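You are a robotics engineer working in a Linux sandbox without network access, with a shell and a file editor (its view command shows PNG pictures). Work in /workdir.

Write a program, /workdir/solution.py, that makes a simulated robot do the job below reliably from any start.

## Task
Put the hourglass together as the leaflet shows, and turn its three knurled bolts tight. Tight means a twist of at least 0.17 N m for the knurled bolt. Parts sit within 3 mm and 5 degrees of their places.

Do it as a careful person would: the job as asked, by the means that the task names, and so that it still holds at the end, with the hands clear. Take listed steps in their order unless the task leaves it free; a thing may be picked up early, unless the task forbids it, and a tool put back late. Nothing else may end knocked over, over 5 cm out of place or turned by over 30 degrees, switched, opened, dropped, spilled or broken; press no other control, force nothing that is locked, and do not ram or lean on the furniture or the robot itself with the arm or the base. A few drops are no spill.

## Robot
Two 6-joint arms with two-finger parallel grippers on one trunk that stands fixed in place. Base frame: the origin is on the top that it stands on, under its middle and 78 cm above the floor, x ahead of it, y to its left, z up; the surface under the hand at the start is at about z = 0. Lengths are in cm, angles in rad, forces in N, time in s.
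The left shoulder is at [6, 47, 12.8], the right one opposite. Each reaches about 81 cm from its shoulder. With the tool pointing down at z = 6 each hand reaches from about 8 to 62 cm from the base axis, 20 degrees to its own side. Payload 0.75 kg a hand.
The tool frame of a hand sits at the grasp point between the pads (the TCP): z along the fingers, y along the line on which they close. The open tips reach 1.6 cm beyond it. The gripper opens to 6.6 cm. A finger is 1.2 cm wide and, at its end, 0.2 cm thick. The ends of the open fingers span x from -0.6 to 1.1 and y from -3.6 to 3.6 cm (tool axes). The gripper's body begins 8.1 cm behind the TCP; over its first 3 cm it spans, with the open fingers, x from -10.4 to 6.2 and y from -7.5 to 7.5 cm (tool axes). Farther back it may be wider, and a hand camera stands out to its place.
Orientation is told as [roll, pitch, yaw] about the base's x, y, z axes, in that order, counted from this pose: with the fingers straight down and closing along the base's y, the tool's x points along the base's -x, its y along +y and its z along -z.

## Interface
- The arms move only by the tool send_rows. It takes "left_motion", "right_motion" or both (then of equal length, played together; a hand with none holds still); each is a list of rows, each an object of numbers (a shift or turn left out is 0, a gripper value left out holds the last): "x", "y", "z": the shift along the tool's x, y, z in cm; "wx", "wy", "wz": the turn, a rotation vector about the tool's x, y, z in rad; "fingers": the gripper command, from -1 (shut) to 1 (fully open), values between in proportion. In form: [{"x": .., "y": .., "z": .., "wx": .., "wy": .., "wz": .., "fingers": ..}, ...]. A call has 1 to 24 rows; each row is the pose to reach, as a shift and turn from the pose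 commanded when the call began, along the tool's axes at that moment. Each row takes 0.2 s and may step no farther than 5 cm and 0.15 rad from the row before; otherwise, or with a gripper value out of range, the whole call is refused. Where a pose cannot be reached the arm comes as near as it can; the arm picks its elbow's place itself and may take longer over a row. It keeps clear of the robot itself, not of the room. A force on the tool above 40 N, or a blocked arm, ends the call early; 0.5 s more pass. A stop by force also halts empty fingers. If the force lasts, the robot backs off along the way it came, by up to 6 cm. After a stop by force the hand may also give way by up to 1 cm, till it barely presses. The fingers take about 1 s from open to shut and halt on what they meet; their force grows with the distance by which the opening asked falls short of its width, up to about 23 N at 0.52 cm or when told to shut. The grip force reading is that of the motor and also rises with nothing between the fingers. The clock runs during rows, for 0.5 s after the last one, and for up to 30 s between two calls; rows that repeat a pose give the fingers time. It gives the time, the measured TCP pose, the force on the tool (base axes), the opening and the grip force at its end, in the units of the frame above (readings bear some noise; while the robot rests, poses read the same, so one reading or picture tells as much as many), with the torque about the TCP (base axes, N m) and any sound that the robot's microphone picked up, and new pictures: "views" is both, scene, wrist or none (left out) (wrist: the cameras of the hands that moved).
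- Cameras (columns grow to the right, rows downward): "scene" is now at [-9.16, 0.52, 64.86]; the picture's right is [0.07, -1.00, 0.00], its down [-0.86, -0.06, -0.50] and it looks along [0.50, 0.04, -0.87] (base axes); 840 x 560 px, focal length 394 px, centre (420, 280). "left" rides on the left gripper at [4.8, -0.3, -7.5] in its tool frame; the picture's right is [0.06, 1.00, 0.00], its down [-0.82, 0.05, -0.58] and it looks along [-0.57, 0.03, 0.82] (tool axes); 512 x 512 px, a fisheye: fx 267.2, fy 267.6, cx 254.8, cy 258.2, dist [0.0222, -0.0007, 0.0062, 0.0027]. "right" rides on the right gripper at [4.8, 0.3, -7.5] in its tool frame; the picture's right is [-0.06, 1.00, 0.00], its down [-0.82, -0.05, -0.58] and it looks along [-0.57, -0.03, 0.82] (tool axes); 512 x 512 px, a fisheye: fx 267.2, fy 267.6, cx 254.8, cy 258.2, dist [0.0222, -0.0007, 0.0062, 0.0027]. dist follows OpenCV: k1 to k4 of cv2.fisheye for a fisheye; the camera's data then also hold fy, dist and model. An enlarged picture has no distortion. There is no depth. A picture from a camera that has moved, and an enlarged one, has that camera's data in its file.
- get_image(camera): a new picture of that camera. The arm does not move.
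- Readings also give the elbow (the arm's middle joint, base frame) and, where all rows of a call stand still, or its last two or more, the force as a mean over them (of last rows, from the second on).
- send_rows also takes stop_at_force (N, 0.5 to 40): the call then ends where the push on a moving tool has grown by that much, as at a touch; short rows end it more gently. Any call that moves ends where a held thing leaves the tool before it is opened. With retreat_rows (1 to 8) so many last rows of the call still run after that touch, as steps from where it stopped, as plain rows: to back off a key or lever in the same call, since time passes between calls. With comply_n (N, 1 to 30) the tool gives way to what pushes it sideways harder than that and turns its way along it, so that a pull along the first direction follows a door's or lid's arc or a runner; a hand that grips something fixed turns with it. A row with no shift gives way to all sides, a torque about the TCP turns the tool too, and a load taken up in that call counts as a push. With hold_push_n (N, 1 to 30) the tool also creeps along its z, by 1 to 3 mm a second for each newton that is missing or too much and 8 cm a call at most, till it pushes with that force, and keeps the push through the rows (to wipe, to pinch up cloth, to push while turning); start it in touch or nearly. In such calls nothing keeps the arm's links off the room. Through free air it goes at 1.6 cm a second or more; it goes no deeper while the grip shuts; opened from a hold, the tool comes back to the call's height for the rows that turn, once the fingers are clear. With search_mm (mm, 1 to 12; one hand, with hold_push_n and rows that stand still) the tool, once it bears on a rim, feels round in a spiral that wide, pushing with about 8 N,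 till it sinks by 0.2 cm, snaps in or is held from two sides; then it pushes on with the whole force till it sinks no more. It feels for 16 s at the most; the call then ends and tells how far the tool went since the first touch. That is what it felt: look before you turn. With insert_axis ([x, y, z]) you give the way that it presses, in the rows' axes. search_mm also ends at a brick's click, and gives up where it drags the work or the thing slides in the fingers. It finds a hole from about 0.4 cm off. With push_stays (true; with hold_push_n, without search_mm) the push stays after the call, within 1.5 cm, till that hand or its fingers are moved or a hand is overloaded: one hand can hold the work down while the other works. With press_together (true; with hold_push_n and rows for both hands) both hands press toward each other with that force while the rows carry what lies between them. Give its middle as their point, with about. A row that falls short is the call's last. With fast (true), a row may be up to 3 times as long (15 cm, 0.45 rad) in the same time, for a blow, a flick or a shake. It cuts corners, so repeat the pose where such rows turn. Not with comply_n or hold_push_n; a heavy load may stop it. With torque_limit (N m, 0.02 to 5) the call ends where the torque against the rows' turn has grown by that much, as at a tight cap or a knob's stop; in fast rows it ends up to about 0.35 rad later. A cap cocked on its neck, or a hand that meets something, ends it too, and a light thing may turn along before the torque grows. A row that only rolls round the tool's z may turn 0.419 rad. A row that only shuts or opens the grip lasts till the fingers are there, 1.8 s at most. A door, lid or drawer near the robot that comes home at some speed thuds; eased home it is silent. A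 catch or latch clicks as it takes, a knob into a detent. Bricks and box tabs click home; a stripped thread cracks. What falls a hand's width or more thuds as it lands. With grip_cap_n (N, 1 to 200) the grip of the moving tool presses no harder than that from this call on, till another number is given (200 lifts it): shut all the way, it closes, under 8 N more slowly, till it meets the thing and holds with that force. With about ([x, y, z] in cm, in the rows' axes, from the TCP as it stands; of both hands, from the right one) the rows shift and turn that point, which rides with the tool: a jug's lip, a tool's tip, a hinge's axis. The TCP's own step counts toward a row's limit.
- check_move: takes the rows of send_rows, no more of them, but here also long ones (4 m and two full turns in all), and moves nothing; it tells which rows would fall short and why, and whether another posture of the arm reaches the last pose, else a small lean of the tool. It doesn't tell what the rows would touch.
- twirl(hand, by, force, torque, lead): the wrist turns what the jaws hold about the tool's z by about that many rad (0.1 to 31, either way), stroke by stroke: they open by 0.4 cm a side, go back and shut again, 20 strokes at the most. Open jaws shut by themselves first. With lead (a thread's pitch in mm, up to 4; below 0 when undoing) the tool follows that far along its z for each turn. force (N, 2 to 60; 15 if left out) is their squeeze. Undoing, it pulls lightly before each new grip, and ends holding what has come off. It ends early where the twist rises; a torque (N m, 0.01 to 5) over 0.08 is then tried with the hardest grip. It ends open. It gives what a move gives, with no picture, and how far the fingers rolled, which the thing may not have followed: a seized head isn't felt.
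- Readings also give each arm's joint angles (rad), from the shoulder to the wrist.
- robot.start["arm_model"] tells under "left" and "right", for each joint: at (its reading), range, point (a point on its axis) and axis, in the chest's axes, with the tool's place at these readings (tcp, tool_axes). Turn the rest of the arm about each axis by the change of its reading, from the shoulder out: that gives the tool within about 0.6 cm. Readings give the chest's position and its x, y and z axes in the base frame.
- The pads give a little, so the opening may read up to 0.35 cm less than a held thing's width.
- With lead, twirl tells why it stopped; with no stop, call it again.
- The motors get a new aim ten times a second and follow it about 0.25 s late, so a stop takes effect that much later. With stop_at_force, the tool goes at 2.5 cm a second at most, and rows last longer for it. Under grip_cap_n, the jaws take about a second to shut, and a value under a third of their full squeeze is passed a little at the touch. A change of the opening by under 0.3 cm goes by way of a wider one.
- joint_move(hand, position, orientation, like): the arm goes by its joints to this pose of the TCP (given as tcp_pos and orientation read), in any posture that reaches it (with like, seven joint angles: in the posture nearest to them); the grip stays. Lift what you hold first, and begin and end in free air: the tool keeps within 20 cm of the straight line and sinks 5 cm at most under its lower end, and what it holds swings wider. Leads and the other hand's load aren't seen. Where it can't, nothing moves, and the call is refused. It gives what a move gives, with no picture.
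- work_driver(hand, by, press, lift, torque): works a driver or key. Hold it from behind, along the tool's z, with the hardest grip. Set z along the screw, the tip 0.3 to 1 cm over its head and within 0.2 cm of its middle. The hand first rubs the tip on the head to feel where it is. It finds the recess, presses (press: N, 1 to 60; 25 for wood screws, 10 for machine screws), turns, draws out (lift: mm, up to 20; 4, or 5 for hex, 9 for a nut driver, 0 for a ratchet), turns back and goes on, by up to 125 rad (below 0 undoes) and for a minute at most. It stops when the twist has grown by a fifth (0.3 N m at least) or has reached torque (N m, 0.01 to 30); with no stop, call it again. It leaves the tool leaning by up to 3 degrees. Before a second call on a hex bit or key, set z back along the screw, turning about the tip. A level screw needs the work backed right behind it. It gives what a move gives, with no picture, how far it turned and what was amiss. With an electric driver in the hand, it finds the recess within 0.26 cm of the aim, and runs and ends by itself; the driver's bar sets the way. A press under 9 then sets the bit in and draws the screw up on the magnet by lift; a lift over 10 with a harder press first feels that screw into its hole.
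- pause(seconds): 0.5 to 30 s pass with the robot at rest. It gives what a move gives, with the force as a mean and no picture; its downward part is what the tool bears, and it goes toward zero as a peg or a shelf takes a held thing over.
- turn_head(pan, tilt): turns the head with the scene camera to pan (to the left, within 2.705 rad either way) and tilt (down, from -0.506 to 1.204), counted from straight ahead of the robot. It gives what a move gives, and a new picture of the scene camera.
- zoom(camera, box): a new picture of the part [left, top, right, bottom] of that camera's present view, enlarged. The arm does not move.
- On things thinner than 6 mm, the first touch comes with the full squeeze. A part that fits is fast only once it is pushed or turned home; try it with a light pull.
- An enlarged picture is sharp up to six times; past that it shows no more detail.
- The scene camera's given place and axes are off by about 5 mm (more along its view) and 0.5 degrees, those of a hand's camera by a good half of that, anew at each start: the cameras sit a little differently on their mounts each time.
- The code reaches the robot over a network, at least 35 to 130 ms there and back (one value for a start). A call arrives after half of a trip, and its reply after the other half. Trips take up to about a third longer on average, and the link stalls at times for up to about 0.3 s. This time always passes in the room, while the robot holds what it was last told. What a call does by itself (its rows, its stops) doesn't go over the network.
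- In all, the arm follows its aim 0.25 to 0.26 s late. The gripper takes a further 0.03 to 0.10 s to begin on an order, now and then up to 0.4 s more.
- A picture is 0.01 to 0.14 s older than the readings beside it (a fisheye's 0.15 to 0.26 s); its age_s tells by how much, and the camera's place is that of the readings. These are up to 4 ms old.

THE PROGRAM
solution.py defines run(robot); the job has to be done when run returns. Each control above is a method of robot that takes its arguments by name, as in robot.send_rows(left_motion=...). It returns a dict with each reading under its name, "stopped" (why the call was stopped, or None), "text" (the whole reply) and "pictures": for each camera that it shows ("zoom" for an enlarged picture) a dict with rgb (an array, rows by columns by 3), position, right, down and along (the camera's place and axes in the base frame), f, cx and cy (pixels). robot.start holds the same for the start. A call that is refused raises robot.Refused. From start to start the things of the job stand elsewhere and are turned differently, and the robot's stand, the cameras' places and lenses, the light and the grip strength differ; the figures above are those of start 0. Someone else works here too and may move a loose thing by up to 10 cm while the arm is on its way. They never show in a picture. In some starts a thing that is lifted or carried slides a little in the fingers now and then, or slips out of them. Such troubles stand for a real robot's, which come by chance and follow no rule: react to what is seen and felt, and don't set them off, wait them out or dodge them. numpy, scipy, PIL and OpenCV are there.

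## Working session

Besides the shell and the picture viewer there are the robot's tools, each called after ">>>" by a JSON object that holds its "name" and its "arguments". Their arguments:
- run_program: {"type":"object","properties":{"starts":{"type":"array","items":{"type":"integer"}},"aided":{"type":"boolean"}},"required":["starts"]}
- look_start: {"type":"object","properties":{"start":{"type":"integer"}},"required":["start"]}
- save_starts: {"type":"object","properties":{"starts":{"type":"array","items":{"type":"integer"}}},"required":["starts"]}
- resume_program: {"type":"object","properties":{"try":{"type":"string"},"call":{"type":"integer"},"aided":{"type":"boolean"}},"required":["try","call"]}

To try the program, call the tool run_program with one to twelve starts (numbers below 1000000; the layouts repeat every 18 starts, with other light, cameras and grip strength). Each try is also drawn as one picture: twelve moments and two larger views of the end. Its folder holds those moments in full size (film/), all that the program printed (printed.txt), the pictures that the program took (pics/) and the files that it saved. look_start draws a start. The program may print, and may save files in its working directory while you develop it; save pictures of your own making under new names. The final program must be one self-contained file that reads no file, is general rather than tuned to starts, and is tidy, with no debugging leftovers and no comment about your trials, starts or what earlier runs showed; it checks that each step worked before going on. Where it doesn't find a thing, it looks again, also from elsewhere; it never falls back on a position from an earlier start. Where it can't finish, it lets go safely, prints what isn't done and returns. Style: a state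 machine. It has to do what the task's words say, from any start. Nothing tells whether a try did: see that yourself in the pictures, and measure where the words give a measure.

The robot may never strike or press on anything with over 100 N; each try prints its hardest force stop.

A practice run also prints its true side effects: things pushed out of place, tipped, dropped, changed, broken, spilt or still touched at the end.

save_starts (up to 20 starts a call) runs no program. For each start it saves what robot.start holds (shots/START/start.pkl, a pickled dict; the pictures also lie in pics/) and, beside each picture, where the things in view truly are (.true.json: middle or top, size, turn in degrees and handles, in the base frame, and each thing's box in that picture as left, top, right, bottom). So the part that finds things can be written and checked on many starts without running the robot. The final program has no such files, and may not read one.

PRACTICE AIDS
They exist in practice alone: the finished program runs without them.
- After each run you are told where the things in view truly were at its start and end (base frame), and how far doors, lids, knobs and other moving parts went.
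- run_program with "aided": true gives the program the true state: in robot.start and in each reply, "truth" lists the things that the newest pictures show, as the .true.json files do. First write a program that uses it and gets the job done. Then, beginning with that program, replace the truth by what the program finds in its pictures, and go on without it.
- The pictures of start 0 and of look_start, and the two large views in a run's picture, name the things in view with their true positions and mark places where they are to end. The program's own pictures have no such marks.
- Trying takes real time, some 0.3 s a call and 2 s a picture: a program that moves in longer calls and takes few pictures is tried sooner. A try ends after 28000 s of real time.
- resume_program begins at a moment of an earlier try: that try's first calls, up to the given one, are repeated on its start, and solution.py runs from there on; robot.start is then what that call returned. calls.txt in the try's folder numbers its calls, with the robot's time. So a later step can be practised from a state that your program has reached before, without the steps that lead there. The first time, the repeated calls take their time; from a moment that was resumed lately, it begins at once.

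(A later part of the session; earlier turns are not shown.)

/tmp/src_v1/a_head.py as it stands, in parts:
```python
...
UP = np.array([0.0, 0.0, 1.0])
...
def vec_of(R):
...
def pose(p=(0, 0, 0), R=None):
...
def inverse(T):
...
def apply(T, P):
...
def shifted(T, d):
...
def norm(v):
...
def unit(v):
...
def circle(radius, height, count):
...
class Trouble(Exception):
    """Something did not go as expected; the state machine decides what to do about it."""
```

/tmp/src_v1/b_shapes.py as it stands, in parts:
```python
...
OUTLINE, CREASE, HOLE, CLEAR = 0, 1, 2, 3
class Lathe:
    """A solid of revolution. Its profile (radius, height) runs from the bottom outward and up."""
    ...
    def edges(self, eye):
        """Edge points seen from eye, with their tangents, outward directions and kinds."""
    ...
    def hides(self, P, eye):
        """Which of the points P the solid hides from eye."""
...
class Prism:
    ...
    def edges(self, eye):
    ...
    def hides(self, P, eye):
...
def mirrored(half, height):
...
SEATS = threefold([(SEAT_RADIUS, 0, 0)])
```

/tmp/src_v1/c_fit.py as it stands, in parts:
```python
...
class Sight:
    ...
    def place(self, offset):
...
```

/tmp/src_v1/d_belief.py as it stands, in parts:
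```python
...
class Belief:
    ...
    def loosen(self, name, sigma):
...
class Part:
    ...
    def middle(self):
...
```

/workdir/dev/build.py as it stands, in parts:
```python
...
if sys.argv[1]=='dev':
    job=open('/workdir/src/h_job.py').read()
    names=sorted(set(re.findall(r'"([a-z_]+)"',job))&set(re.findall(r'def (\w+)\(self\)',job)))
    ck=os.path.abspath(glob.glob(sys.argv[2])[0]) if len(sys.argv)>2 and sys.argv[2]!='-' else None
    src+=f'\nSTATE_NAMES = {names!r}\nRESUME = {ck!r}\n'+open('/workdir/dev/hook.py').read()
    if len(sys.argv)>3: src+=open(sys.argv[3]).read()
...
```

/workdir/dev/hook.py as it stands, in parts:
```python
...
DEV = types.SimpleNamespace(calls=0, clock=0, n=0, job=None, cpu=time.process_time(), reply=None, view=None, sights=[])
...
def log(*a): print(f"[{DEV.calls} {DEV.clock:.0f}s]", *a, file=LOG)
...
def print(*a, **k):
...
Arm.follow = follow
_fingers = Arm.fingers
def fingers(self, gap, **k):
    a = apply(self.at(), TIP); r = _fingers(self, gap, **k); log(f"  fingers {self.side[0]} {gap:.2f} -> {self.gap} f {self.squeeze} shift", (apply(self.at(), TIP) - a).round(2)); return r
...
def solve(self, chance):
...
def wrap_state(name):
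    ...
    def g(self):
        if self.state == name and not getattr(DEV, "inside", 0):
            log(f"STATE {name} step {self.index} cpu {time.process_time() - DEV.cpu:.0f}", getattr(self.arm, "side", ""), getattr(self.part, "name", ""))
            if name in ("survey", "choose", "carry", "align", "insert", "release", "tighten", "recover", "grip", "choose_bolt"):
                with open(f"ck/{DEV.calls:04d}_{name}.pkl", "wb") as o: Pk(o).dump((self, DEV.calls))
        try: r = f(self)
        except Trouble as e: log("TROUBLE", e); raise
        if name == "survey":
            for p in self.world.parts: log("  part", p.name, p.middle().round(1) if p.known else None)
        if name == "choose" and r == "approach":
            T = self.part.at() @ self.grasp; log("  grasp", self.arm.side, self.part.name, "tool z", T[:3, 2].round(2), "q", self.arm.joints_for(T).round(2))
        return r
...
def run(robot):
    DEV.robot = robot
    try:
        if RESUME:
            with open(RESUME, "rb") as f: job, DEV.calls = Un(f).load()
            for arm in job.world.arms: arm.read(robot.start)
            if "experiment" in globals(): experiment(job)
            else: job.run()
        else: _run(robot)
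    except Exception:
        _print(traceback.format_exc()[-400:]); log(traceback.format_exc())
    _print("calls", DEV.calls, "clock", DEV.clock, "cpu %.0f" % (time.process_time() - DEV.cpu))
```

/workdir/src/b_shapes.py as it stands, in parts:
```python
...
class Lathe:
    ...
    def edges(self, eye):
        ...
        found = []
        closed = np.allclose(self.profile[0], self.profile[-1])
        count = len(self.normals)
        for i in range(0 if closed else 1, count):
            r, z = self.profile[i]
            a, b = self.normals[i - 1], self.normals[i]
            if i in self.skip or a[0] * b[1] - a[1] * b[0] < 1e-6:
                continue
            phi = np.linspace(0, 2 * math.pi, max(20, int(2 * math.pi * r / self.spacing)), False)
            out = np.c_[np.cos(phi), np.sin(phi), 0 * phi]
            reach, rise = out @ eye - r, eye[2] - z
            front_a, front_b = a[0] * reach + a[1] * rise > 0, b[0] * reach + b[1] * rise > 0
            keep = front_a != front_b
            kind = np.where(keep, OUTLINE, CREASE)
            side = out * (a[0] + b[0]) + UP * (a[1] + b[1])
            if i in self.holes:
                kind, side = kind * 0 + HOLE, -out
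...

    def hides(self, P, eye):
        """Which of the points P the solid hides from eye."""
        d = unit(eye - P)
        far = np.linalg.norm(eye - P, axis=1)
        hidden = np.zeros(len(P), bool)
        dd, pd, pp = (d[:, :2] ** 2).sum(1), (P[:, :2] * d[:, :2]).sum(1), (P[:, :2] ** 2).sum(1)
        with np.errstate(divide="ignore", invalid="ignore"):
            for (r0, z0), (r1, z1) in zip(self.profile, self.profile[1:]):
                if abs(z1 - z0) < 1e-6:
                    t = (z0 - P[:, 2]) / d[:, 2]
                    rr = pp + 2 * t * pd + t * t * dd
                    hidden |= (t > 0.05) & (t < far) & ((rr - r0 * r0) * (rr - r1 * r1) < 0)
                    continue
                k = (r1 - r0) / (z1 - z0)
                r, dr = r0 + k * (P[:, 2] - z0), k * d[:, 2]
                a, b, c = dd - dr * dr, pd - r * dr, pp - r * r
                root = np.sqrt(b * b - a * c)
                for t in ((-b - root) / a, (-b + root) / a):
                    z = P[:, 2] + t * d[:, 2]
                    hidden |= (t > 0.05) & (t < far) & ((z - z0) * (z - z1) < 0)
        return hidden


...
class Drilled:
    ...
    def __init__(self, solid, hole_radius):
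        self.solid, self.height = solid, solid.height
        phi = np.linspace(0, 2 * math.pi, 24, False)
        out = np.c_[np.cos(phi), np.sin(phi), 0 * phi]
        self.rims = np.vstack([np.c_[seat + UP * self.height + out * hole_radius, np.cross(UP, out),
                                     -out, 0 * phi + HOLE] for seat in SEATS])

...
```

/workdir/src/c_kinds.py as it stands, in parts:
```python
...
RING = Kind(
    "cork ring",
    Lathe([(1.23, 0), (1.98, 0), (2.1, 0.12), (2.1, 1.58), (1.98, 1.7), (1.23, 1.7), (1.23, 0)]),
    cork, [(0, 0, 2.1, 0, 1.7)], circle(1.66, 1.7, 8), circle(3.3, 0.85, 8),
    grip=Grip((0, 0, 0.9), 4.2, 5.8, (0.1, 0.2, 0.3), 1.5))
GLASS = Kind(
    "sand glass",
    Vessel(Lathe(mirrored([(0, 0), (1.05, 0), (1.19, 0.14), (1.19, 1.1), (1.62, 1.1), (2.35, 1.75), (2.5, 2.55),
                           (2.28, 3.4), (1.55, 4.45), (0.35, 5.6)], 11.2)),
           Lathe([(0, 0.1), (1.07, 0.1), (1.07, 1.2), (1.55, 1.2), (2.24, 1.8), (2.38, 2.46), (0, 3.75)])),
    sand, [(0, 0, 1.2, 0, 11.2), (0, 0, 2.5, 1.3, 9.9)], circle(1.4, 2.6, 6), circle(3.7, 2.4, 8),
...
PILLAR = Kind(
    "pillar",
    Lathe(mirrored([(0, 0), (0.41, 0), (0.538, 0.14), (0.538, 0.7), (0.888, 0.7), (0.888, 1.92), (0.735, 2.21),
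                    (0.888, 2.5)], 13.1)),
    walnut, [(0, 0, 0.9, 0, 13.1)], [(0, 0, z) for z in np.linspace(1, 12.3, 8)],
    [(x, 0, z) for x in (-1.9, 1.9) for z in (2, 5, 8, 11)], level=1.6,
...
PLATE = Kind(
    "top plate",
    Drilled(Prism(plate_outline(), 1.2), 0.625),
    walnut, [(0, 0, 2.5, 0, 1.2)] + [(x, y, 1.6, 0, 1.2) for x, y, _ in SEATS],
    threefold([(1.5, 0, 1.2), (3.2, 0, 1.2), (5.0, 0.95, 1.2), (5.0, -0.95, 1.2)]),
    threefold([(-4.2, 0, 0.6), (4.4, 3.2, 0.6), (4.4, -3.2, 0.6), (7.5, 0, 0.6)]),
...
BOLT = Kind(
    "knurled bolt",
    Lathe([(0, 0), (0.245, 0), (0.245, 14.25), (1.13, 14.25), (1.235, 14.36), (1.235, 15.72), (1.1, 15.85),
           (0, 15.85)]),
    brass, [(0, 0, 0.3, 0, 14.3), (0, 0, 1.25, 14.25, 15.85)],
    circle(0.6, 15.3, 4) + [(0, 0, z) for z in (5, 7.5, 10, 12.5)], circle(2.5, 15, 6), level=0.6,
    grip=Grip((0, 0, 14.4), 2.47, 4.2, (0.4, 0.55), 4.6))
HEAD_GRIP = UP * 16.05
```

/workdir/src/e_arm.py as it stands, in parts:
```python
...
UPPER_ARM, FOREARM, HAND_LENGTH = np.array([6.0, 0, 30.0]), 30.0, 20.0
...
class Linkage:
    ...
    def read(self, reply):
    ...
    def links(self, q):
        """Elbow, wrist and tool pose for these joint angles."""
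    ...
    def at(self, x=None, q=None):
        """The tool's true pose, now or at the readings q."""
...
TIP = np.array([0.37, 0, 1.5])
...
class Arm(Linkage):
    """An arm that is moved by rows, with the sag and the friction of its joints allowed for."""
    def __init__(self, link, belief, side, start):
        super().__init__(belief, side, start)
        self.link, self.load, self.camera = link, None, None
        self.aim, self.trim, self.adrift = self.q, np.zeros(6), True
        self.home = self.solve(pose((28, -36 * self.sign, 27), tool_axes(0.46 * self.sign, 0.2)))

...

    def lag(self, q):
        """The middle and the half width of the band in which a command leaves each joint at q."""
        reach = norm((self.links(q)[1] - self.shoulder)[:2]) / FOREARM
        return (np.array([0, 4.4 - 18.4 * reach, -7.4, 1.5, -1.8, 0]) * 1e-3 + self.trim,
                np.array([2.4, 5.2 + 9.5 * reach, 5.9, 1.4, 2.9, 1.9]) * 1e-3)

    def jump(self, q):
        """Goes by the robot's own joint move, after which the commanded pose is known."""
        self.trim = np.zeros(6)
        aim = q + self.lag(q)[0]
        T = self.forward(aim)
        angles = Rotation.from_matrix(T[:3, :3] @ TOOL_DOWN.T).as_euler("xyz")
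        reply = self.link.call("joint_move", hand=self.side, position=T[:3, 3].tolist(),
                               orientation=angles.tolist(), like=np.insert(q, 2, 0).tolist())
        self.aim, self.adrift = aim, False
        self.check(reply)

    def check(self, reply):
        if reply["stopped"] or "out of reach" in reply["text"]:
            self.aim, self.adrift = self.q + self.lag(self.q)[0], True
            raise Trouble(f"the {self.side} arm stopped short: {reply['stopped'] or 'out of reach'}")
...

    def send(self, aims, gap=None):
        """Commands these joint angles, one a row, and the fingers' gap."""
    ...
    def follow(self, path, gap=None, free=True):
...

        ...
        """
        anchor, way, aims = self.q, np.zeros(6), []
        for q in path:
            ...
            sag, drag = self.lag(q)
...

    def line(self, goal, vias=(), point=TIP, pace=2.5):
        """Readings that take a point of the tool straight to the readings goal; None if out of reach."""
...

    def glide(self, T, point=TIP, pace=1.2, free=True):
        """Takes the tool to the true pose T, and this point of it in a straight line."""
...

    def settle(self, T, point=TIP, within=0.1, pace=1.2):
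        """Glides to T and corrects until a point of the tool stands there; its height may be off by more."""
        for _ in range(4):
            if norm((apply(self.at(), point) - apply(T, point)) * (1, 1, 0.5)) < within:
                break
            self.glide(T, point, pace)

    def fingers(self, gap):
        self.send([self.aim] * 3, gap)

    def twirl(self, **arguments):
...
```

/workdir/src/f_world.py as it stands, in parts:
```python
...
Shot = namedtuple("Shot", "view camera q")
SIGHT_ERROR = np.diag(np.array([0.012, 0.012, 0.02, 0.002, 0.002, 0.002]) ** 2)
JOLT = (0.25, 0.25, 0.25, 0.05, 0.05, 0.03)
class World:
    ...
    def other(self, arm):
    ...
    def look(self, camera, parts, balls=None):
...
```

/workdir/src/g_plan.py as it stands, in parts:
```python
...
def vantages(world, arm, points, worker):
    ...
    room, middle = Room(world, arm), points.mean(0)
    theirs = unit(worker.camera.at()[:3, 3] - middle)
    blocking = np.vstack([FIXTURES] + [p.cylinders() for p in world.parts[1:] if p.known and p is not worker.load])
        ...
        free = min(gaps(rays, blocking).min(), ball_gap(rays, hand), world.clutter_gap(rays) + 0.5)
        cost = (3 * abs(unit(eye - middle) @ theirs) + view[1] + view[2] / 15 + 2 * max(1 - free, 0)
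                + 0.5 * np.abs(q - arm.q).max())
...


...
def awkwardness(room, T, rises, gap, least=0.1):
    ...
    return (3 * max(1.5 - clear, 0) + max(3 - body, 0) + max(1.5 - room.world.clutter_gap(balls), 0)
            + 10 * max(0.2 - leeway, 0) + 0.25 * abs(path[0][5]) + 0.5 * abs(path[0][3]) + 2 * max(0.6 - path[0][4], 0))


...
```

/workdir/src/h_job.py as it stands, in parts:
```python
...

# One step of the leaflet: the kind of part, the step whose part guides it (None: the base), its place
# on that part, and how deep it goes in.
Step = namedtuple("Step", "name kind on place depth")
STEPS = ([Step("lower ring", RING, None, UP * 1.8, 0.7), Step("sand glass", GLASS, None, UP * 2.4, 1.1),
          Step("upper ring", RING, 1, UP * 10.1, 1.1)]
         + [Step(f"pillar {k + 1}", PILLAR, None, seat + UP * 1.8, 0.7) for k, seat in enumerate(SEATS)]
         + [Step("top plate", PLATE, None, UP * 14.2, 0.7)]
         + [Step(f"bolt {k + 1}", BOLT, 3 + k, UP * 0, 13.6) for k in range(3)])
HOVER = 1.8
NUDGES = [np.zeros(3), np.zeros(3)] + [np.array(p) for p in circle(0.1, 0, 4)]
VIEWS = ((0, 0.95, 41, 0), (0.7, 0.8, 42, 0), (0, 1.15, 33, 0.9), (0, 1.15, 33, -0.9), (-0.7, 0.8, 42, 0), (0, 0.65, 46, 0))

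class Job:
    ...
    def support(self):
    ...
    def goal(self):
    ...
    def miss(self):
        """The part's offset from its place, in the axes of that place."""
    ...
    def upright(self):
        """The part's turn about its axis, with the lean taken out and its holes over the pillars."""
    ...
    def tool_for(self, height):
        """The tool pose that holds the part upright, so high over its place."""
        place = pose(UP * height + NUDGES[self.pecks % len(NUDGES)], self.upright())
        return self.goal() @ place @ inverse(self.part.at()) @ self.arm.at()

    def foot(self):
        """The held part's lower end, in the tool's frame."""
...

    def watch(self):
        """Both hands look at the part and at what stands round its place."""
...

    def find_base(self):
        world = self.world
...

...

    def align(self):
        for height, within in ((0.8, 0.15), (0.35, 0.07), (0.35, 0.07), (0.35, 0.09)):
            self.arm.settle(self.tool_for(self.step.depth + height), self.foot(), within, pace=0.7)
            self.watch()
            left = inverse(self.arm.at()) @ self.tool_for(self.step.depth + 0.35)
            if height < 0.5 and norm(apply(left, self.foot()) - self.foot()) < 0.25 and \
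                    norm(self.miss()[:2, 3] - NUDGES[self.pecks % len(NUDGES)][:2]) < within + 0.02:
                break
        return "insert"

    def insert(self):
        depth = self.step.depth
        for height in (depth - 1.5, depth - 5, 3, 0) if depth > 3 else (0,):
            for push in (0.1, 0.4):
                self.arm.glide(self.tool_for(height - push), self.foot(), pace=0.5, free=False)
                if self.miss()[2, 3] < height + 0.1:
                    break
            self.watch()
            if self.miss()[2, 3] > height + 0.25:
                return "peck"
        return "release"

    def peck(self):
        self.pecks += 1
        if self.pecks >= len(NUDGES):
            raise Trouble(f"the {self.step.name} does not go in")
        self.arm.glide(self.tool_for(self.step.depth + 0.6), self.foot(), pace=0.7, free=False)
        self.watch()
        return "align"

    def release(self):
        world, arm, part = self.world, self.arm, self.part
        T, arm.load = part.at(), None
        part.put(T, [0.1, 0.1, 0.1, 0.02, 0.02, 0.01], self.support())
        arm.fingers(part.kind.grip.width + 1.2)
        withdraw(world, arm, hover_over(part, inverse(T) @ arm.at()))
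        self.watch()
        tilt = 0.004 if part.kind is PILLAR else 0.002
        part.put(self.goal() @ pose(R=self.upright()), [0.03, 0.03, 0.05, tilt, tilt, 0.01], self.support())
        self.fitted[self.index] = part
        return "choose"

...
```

```bash
cd /workdir
python3 - <<'E'
import re
p='/workdir/src/e_arm.py'; s=open(p).read()
a=s.index('    def lag(self, q):'); b=s.index('    def jump(self, q):')
s=s[:a]+'''    def aim_for(self, q):
        """The command that leaves the joints at q: ahead of them by their sag and their lead on friction."""
        reach = norm((self.links(q)[1] - self.shoulder)[:2]) / FOREARM
        sag = np.array([0, 4.4 - 18.4 * reach, -7.4, 1.5, -1.8, 0])
        drag = np.array([2.4, 5.2 + 9.5 * reach, 5.9, 1.4, 2.9, 1.9])
        return q + self.trim + 1e-3 * (sag + drag * self.lead)

'''+s[b:]
s=s.replace('''        self.trim = np.zeros(6)
        aim = q + self.lag(q)[0]
''','''        self.trim, self.lead = np.zeros((2, 6))
        aim = self.aim_for(q)
''').replace("self.aim, self.adrift = self.q + self.lag(self.q)[0], True","self.aim, self.adrift = self.q, True")
s=s.replace("self.aim, self.trim, self.adrift = self.q, np.zeros(6), True","self.aim, self.trim, self.lead, self.adrift = self.q, np.zeros(6), np.zeros(6), True")
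a=s.index('        anchor, way, aims = self.q'); b=s.index('    def line(self')
s=s[:a]+'''        anchor, aims = self.q, []
        for q in path:
            moving = np.abs(q - anchor) > 7e-4
            self.lead, anchor = np.where(moving, np.sign(q - anchor), self.lead), np.where(moving, q, anchor)
            aims.append(self.aim_for(q))
        self.lead[1] *= 0.5
        self.send([(self.aim + aims[0]) / 2] + aims + [aims[-1]] * 2 + [self.aim_for(path[-1])], gap)
        if free:
            self.trim = self.trim + 0.4 * np.clip(path[-1] - self.q, -0.015, 0.015)

    def inch(self, T, point):
        """A small step that takes a point of the tool, and its heading, toward T by shoulder and wrist alone.

        The robot ignores steps under a millimetre, so the shoulder's command swings within its friction.
        """
        now, used = self.at(), np.eye(6)[[1, 3, 4, 5]]

        def change(A):
            return np.r_[apply(A, point) - apply(now, point), 5 * vec_of(A[:3, :3] @ now[:3, :3].T)[2]]

        slopes = np.array([change(self.at(q=self.q + 1e-4 * joint)) * 1e4 for joint in used])
        step = np.linalg.solve(slopes @ slopes.T + np.eye(4), slopes @ (change(T) * (0.75, 0.75, 1, 0.75))) @ used
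        way = np.sign(step) * (np.abs(step) > (0, 1.5e-3, 0, 6e-4, 6e-4, 1.5e-3))
        self.trim = self.trim + self.aim - self.aim_for(self.q)
        self.lead = np.where((way != 0) & (way * self.lead < 0.7), 0.7 * way, self.lead)
        aim = self.aim_for(self.q + np.abs(way) * np.clip(step, -0.03, 0.03))
        swung = aim - used[0] * math.copysign(0.006, self.lead[1])
        self.send([(self.aim + swung) / 2, swung, aim, aim])

'''+s[b:]
a=s.index('    def settle('); b=s.index('    def fingers(')
s=s[:a]+'''    def settle(self, T, point=TIP, within=0.1, pace=1.2):
        """Takes the tool to T and corrects until a point of it stands there; its height may be off by more."""
        for _ in range(6):
            off = norm((apply(self.at(), point) - apply(T, point)) * (1, 1, 0.5))
            if off > 0.45 or norm(vec_of(inverse(T) @ self.at())) > 0.03:
                self.glide(T, point, pace)
            elif off > within:
                self.inch(T, point)

'''+s[b:]
open(p,'w').write(s)

p='/workdir/src/b_shapes.py'; s=open(p).read()
s=s.replace("phi = np.linspace(0, 2 * math.pi, max(20, int(2 * math.pi * r / self.spacing)), False)","phi = np.linspace(0, 2 * math.pi, max(36 if i in self.holes else 20, int(2 * math.pi * r / self.spacing)), False)")
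s=s.replace("        self.solid, self.height = solid, solid.height\n        phi","        self.solid, self.height, self.hole_radius = solid, solid.height, hole_radius\n        phi")
s=s.replace('''    def hides(self, P, eye):
        return self.solid.hides(P, eye)
''','''    def hides(self, P, eye):
        top = P + (eye - P) * ((self.height - P[:, 2]) / (eye[2] - P[:, 2]))[:, None]
        off = np.maximum(*(np.linalg.norm(Q[:, None, :2] - SEATS[:, :2], axis=-1) for Q in (P, top)))
        return self.solid.hides(P, eye) & (off.min(1) > self.hole_radius - 0.05)
''')
open(p,'w').write(s)

p='/workdir/src/c_kinds.py'; s=open(p).read()
s=s.replace('''    Lathe(mirrored([(0, 0), (0.41, 0), (0.538, 0.14), (0.538, 0.7), (0.888, 0.7), (0.888, 1.92), (0.735, 2.21),
                    (0.888, 2.5)], 13.1)),''','''    Lathe(mirrored([(0.32, 0), (0.41, 0), (0.538, 0.14), (0.538, 0.7), (0.888, 0.7), (0.888, 1.92), (0.735, 2.21),
                    (0.888, 2.5)], 13.1) + [(0.32, 0)], holes=(15,), skip=(0,)),''')
s=s.replace("4.2, (0.4, 0.55), 4.6)","4.2, (0.65, 0.55, 0.4), 4.6)")
open(p,'w').write(s)

p='/workdir/src/f_world.py'; s=open(p).read()
s=s.replace("[0.012, 0.012, 0.02, 0.002, 0.002, 0.002]","[0.012, 0.012, 0.02, 0.0012, 0.0012, 0.002]")
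open(p,'w').write(s)

p='/workdir/src/g_plan.py'; s=open(p).read()
s=s.replace("theirs = unit(worker.camera.at()[:3, 3] - middle)","theirs = unit((worker.camera.at()[:3, 3] - middle) * (1, 1, 0))")
s=s.replace("cost = (3 * abs(unit(eye - middle) @ theirs) + view[1]","cost = (3 * (unit(eye - middle) @ theirs) ** 2 + view[1]")
s=s.replace("+ 2 * max(0.6 - path[0][4], 0))","+ 2 * max(0.6 - path[0][4], 0)\n            + 3 * max(1.45 - path[-1][2], 0) + 10 * max(path[0][2] - 2.45, 0))")
open(p,'w').write(s)

p='/workdir/src/h_job.py'; s=open(p).read()
a=s.index('# One step'); b=s.index('HOVER =')
s=s[:a]+'''# One step of the leaflet: the kind of part, the step whose part guides it (None: the base), its place
# on that part, how deep it goes in, and how far off centre it may be when it does.
Step = namedtuple("Step", "name kind on place depth slack")
STEPS = ([Step("lower ring", RING, None, UP * 1.8, 0.7, 0.07), Step("sand glass", GLASS, None, UP * 2.4, 1.1, 0.07),
          Step("upper ring", RING, 1, UP * 10.1, 1.1, 0.07)]
         + [Step(f"pillar {k + 1}", PILLAR, None, seat + UP * 1.8, 0.7, 0.07) for k, seat in enumerate(SEATS)]
         + [Step("top plate", PLATE, None, UP * 14.2, 0.7, 0.07)]
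         + [Step(f"bolt {k + 1}", BOLT, 3 + k, UP * 0, 13.1, 0.04) for k in range(3)])
'''+s[b:]
s=s.replace("HOVER = 1.8\nNUDGES = [np.zeros(3), np.zeros(3)] + [np.array(p) for p in circle(0.1, 0, 4)]\n","HOVER = 2.0\n")
s=s.replace("place = pose(UP * height + NUDGES[self.pecks % len(NUDGES)], self.upright())\n        return self.goal() @ place @ inverse","return self.goal() @ pose(UP * height, self.upright()) @ inverse")
a=s.index('    def watch(self):'); b=s.index('    def find_base')
s=s[:a]+'''    def height(self):
        """How high the part stands over the mouth of its place."""
        return self.miss()[2, 3] - self.step.depth

    def centred(self):
        return norm(self.miss()[:2, 3]) < self.step.slack

    def watch(self, close=False):
        """Both hands look at the part and at what stands round its place; close up, at a bolt's tip alone."""
        world, part = self.world, self.part
        if self.arm.load is part:
            world.belief.loosen(part.name, [0.02, 0.02, 0.02, 0.004, 0.004, 0.003])
        high = part.kind in (PLATE, BOLT)
        marks = [world.base] + [p for p in self.fitted if p is not None and p is not part
                                and (p.kind in (PILLAR, PLATE) if high else p is self.support())]
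        for mark in marks[1:]:
            world.belief.loosen(mark.name, [0.02, 0.02, 0, 0, 0, 0.004] if mark.kind is PLATE else [0, 0, 0, 0.002, 0.002, 0])
        balls = np.vstack([p.balls() for p in marks + [part]])
        mouth = apply(self.goal(), UP * self.step.depth)
        balls = balls[balls[:, 2] > mouth[2] - 6] if high else balls[balls[:, 2] < mouth[2] + 5]
        if close and part.kind is BOLT:
            marks, balls = [p for p in marks if p.kind is PLATE or p is self.support()], np.array([[*mouth, 2]])
        return [world.look(arm.camera, marks + [part], balls)[-1] for arm in (self.arm, world.other(self.arm))]

'''+s[b:]
a=s.index('    def align(self):'); b=s.index('    def release(self):')
s=s[:a]+'''    def align(self):
        """Stands the part upright, a little above its place."""
        self.arm.settle(self.tool_for(self.step.depth + 1.1), self.foot(), 0.15, pace=0.7)
        self.watch()
        return "centre"

    def centre(self):
        """Inches down to just above the mouth, until the part is seen to be over its middle."""
        seen = False
        for _ in range(24):
            if not (self.centred() and 0 < self.height() < 0.3):
                self.arm.inch(self.tool_for(self.step.depth + max(self.height() - 0.35, 0.17)), self.foot())
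                seen = False
            elif seen:
                break
            else:
                seen = self.watch(close=True)
        return "enter"

    def enter(self):
        """Lowers the part by small steps, so that it barely presses if it meets the rim."""
        stalls = 0
        for _ in range(8):
            before = self.height()
            if before > 0.1 and not self.centred():
                return "peck"
            self.arm.inch(shifted(self.arm.at(), -0.2 * UP), self.foot())
            stalls += self.height() < 0.1 and self.height() > before - 0.05
            if self.height() < -0.3:
                return "insert"
            if stalls == 2:
                break
        return "peck"

    def peck(self):
        """Lifts the part off the rim and looks again."""
        self.pecks += 1
        if self.pecks > 12:
            raise Trouble(f"the {self.step.name} does not go in")
        for _ in range(5):
            if self.height() < 0.15:
                self.arm.inch(shifted(self.arm.at(), 0.35 * UP), self.foot())
        self.watch(close=True)
        return "centre"

    def insert(self):
        depth = self.step.depth
        for height in (depth - 1.5, depth - 6, 3, 0) if depth > 3 else (0,):
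            self.arm.glide(self.tool_for(height), self.foot(), pace=0.5, free=False)
            for _ in range(3):
                if self.miss()[2, 3] > height + (0.4 if height else 0.05):
                    self.arm.inch(shifted(self.arm.at(), -0.2 * UP), self.foot())
            self.watch()
            if self.miss()[2, 3] > height + (0.6 if height else 0.2):
                raise Trouble(f"the {self.step.name} sticks")
        return "release"

'''+s[b:]
open(p,'w').write(s)

p='/workdir/dev/hook.py'; s=open(p).read()
s=s.replace("_fingers = Arm.fingers",'''_inch = Arm.inch
def inch(self, T, point, *a, **k):
    p0 = apply(self.at(), point); q0, a0 = self.q, self.aim
    try: return _inch(self, T, point, *a, **k)
    finally:
        p = apply(self.at(), point); j = DEV.job
        log(f"  inch {self.side[0]} want", (apply(T, point) - p0).round(2), "got", (p - p0).round(2), "daim", ((self.aim - a0) * 1e3).round(0), "dq", ((self.q - q0) * 1e3).round(0), "F", self.force[2], *(("off %.3f h %.2f" % (norm(j.miss()[:2, 3]), j.height()),) if self.load is not None and j else ()))
Arm.inch = inch
_fingers = Arm.fingers''')
s=s.replace("        if self.state == name and","        DEV.job = self\n        if self.state == name and")
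s=s.replace("for arm in job.world.arms: arm.read(robot.start)","for arm in job.world.arms: arm.read(robot.start); arm.__dict__.setdefault('lead', np.zeros(6))")
s=s.replace('"align", "insert", "release"','"align", "release", "reach_head"')
open(p,'w').write(s)
E
python3 -c "
exec(open('/workdir/dev/dv.py').read())
print(PILLAR.shape.profile[13:], len(PILLAR.shape.profile))
r=PILLAR.shape.edges(np.array([5,0,30.])); print((r[:,9]==HOLE).sum(), r[r[:,9]==HOLE][0], PILLAR.shape.hides(r[:,:3]+.02*unit(r[:,6:9]),np.array([5,0,30.]))[r[:,9]==HOLE].sum())
"; python3 dev/build.py dev 'runs/009_start0/ck/0295_choose.pkl'
```

```text
[[ 0.538 12.96 ]
 [ 0.41  13.1  ]
 [ 0.32  13.1  ]
 [ 0.32   0.   ]] 17
36 [ 0.32  0.   13.1   0.    1.    0.   -1.   -0.   -0.    2.  ] 0
/workdir/runs/009_start0/ck/0295_choose.pkl
```

>>> {"name": "resume_program", "arguments": {"try": "009_start0", "call": 295, "aided": true}}

```text
start 0: the program ran to its end; ended at 1282 s after 346 calls; force stops 0; side effects: none; picture: runs/015_start0/film.png
truly, at the start (base frame, cm): hourglass base middle [28.3, -5.4, 1.3], turned -87.0 degrees; dark cork ring middle [8.9, 7.6, 0.9], turned -57.0 degrees; dark cork ring middle [38.9, 26.8, 0.9], turned -47.0 degrees; sand glass middle [16.8, 27.3, 5.6], turned -3.0 degrees; walnut pillar middle [28.7, 18.1, 8.2], turned -86.0 degrees; walnut pillar middle [34.6, 18.5, 8.2], turned -86.0 degrees; walnut pillar middle [40.6, 18.9, 8.2], turned -86.0 degrees; three-armed top plate middle [45.0, -10.7, 0.6], turned -49.0 degrees; knurled bolt middle [21.6, -27.3, 8.5], turned -74.0 degrees; knurled bolt middle [27.3, -25.7, 8.5], turned -74.0 degrees; knurled bolt middle [33.1, -24.1, 8.5], turned -74.0 degrees; bolt block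 middle [27.2, -25.7, 2.0], turned -74.0 degrees; peg board middle [34.9, 14.5, 2.0], turned -86.0 degrees; rolled green yoga mat middle [52.5, -38.8, 6.1], its own corners [[83.0, -35.7, 5.6], [22.0, -35.7, 5.5], [22.0, -50.2, 6.1], [83.0, -50.2, 6.2]], 11% lying open; leaflet middle [67.4, -4.1, 13.3], turned -82.0 degrees
truly, at the end (base frame, cm): hourglass base middle [30.2, -7.4, 1.3], turned -100.0 degrees; dark cork ring middle [30.2, -7.4, 2.6], turned -52.0 degrees; dark cork ring middle [30.3, -7.4, 13.3], turned 33.0 degrees; sand glass middle [30.2, -7.5, 8.0], turned -13.0 degrees; walnut pillar middle [34.7, -8.1, 8.4], turned -47.0 degrees; walnut pillar middle [28.7, -3.0, 8.4], turned -128.0 degrees; walnut pillar middle [27.3, -10.8, 8.4], turned 179.0 degrees; three-armed top plate middle [29.9, -6.2, 14.8], turned 20.0 degrees; knurled bolt middle [27.3, -10.9, 9.6], turned -97.0 degrees; knurled bolt middle [28.7, -3.0, 9.6], turned -78.0 degrees; knurled bolt middle [34.8, -8.2, 9.1], turned -122.0 degrees; bolt block middle [27.2, -25.7, 2.0], turned -74.0 degrees; peg board middle [34.9, 14.5, 2.0], turned -86.0 degrees; leaflet middle [67.4, -4.1, 13.3], turned -82.0 degrees; rolled green yoga mat middle [52.5, -38.8, 6.1], its own corners [[83.0, -35.7, 5.6], [22.0, -35.7, 5.5], [22.0, -50.2, 6.1], [83.0, -50.2, 6.2]], 11% lying open
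_for(path[-1])], gap)
    ~~~~~~~~~^^^^^^^^^^^^^^^^^^^^^^^^^^^^^^^^^^^^^^^^^^^^^^^^^^^^^^^^^^^^^^^^^^^^^^^^^^^^^^^^^^^^
  File "solution.py", line 877, in send
    self.check(reply)
    ~~~~~~~~~~^^^^^^^
  File "solution.py", line 859, in check
    raise Trouble(f"the {self.side} arm stopped short: {reply['stopped'] or 'out of reach'}")
<run_path>.Trouble: the left arm stopped short: out of reach

calls 641 clock 1281.5 cpu 90
```

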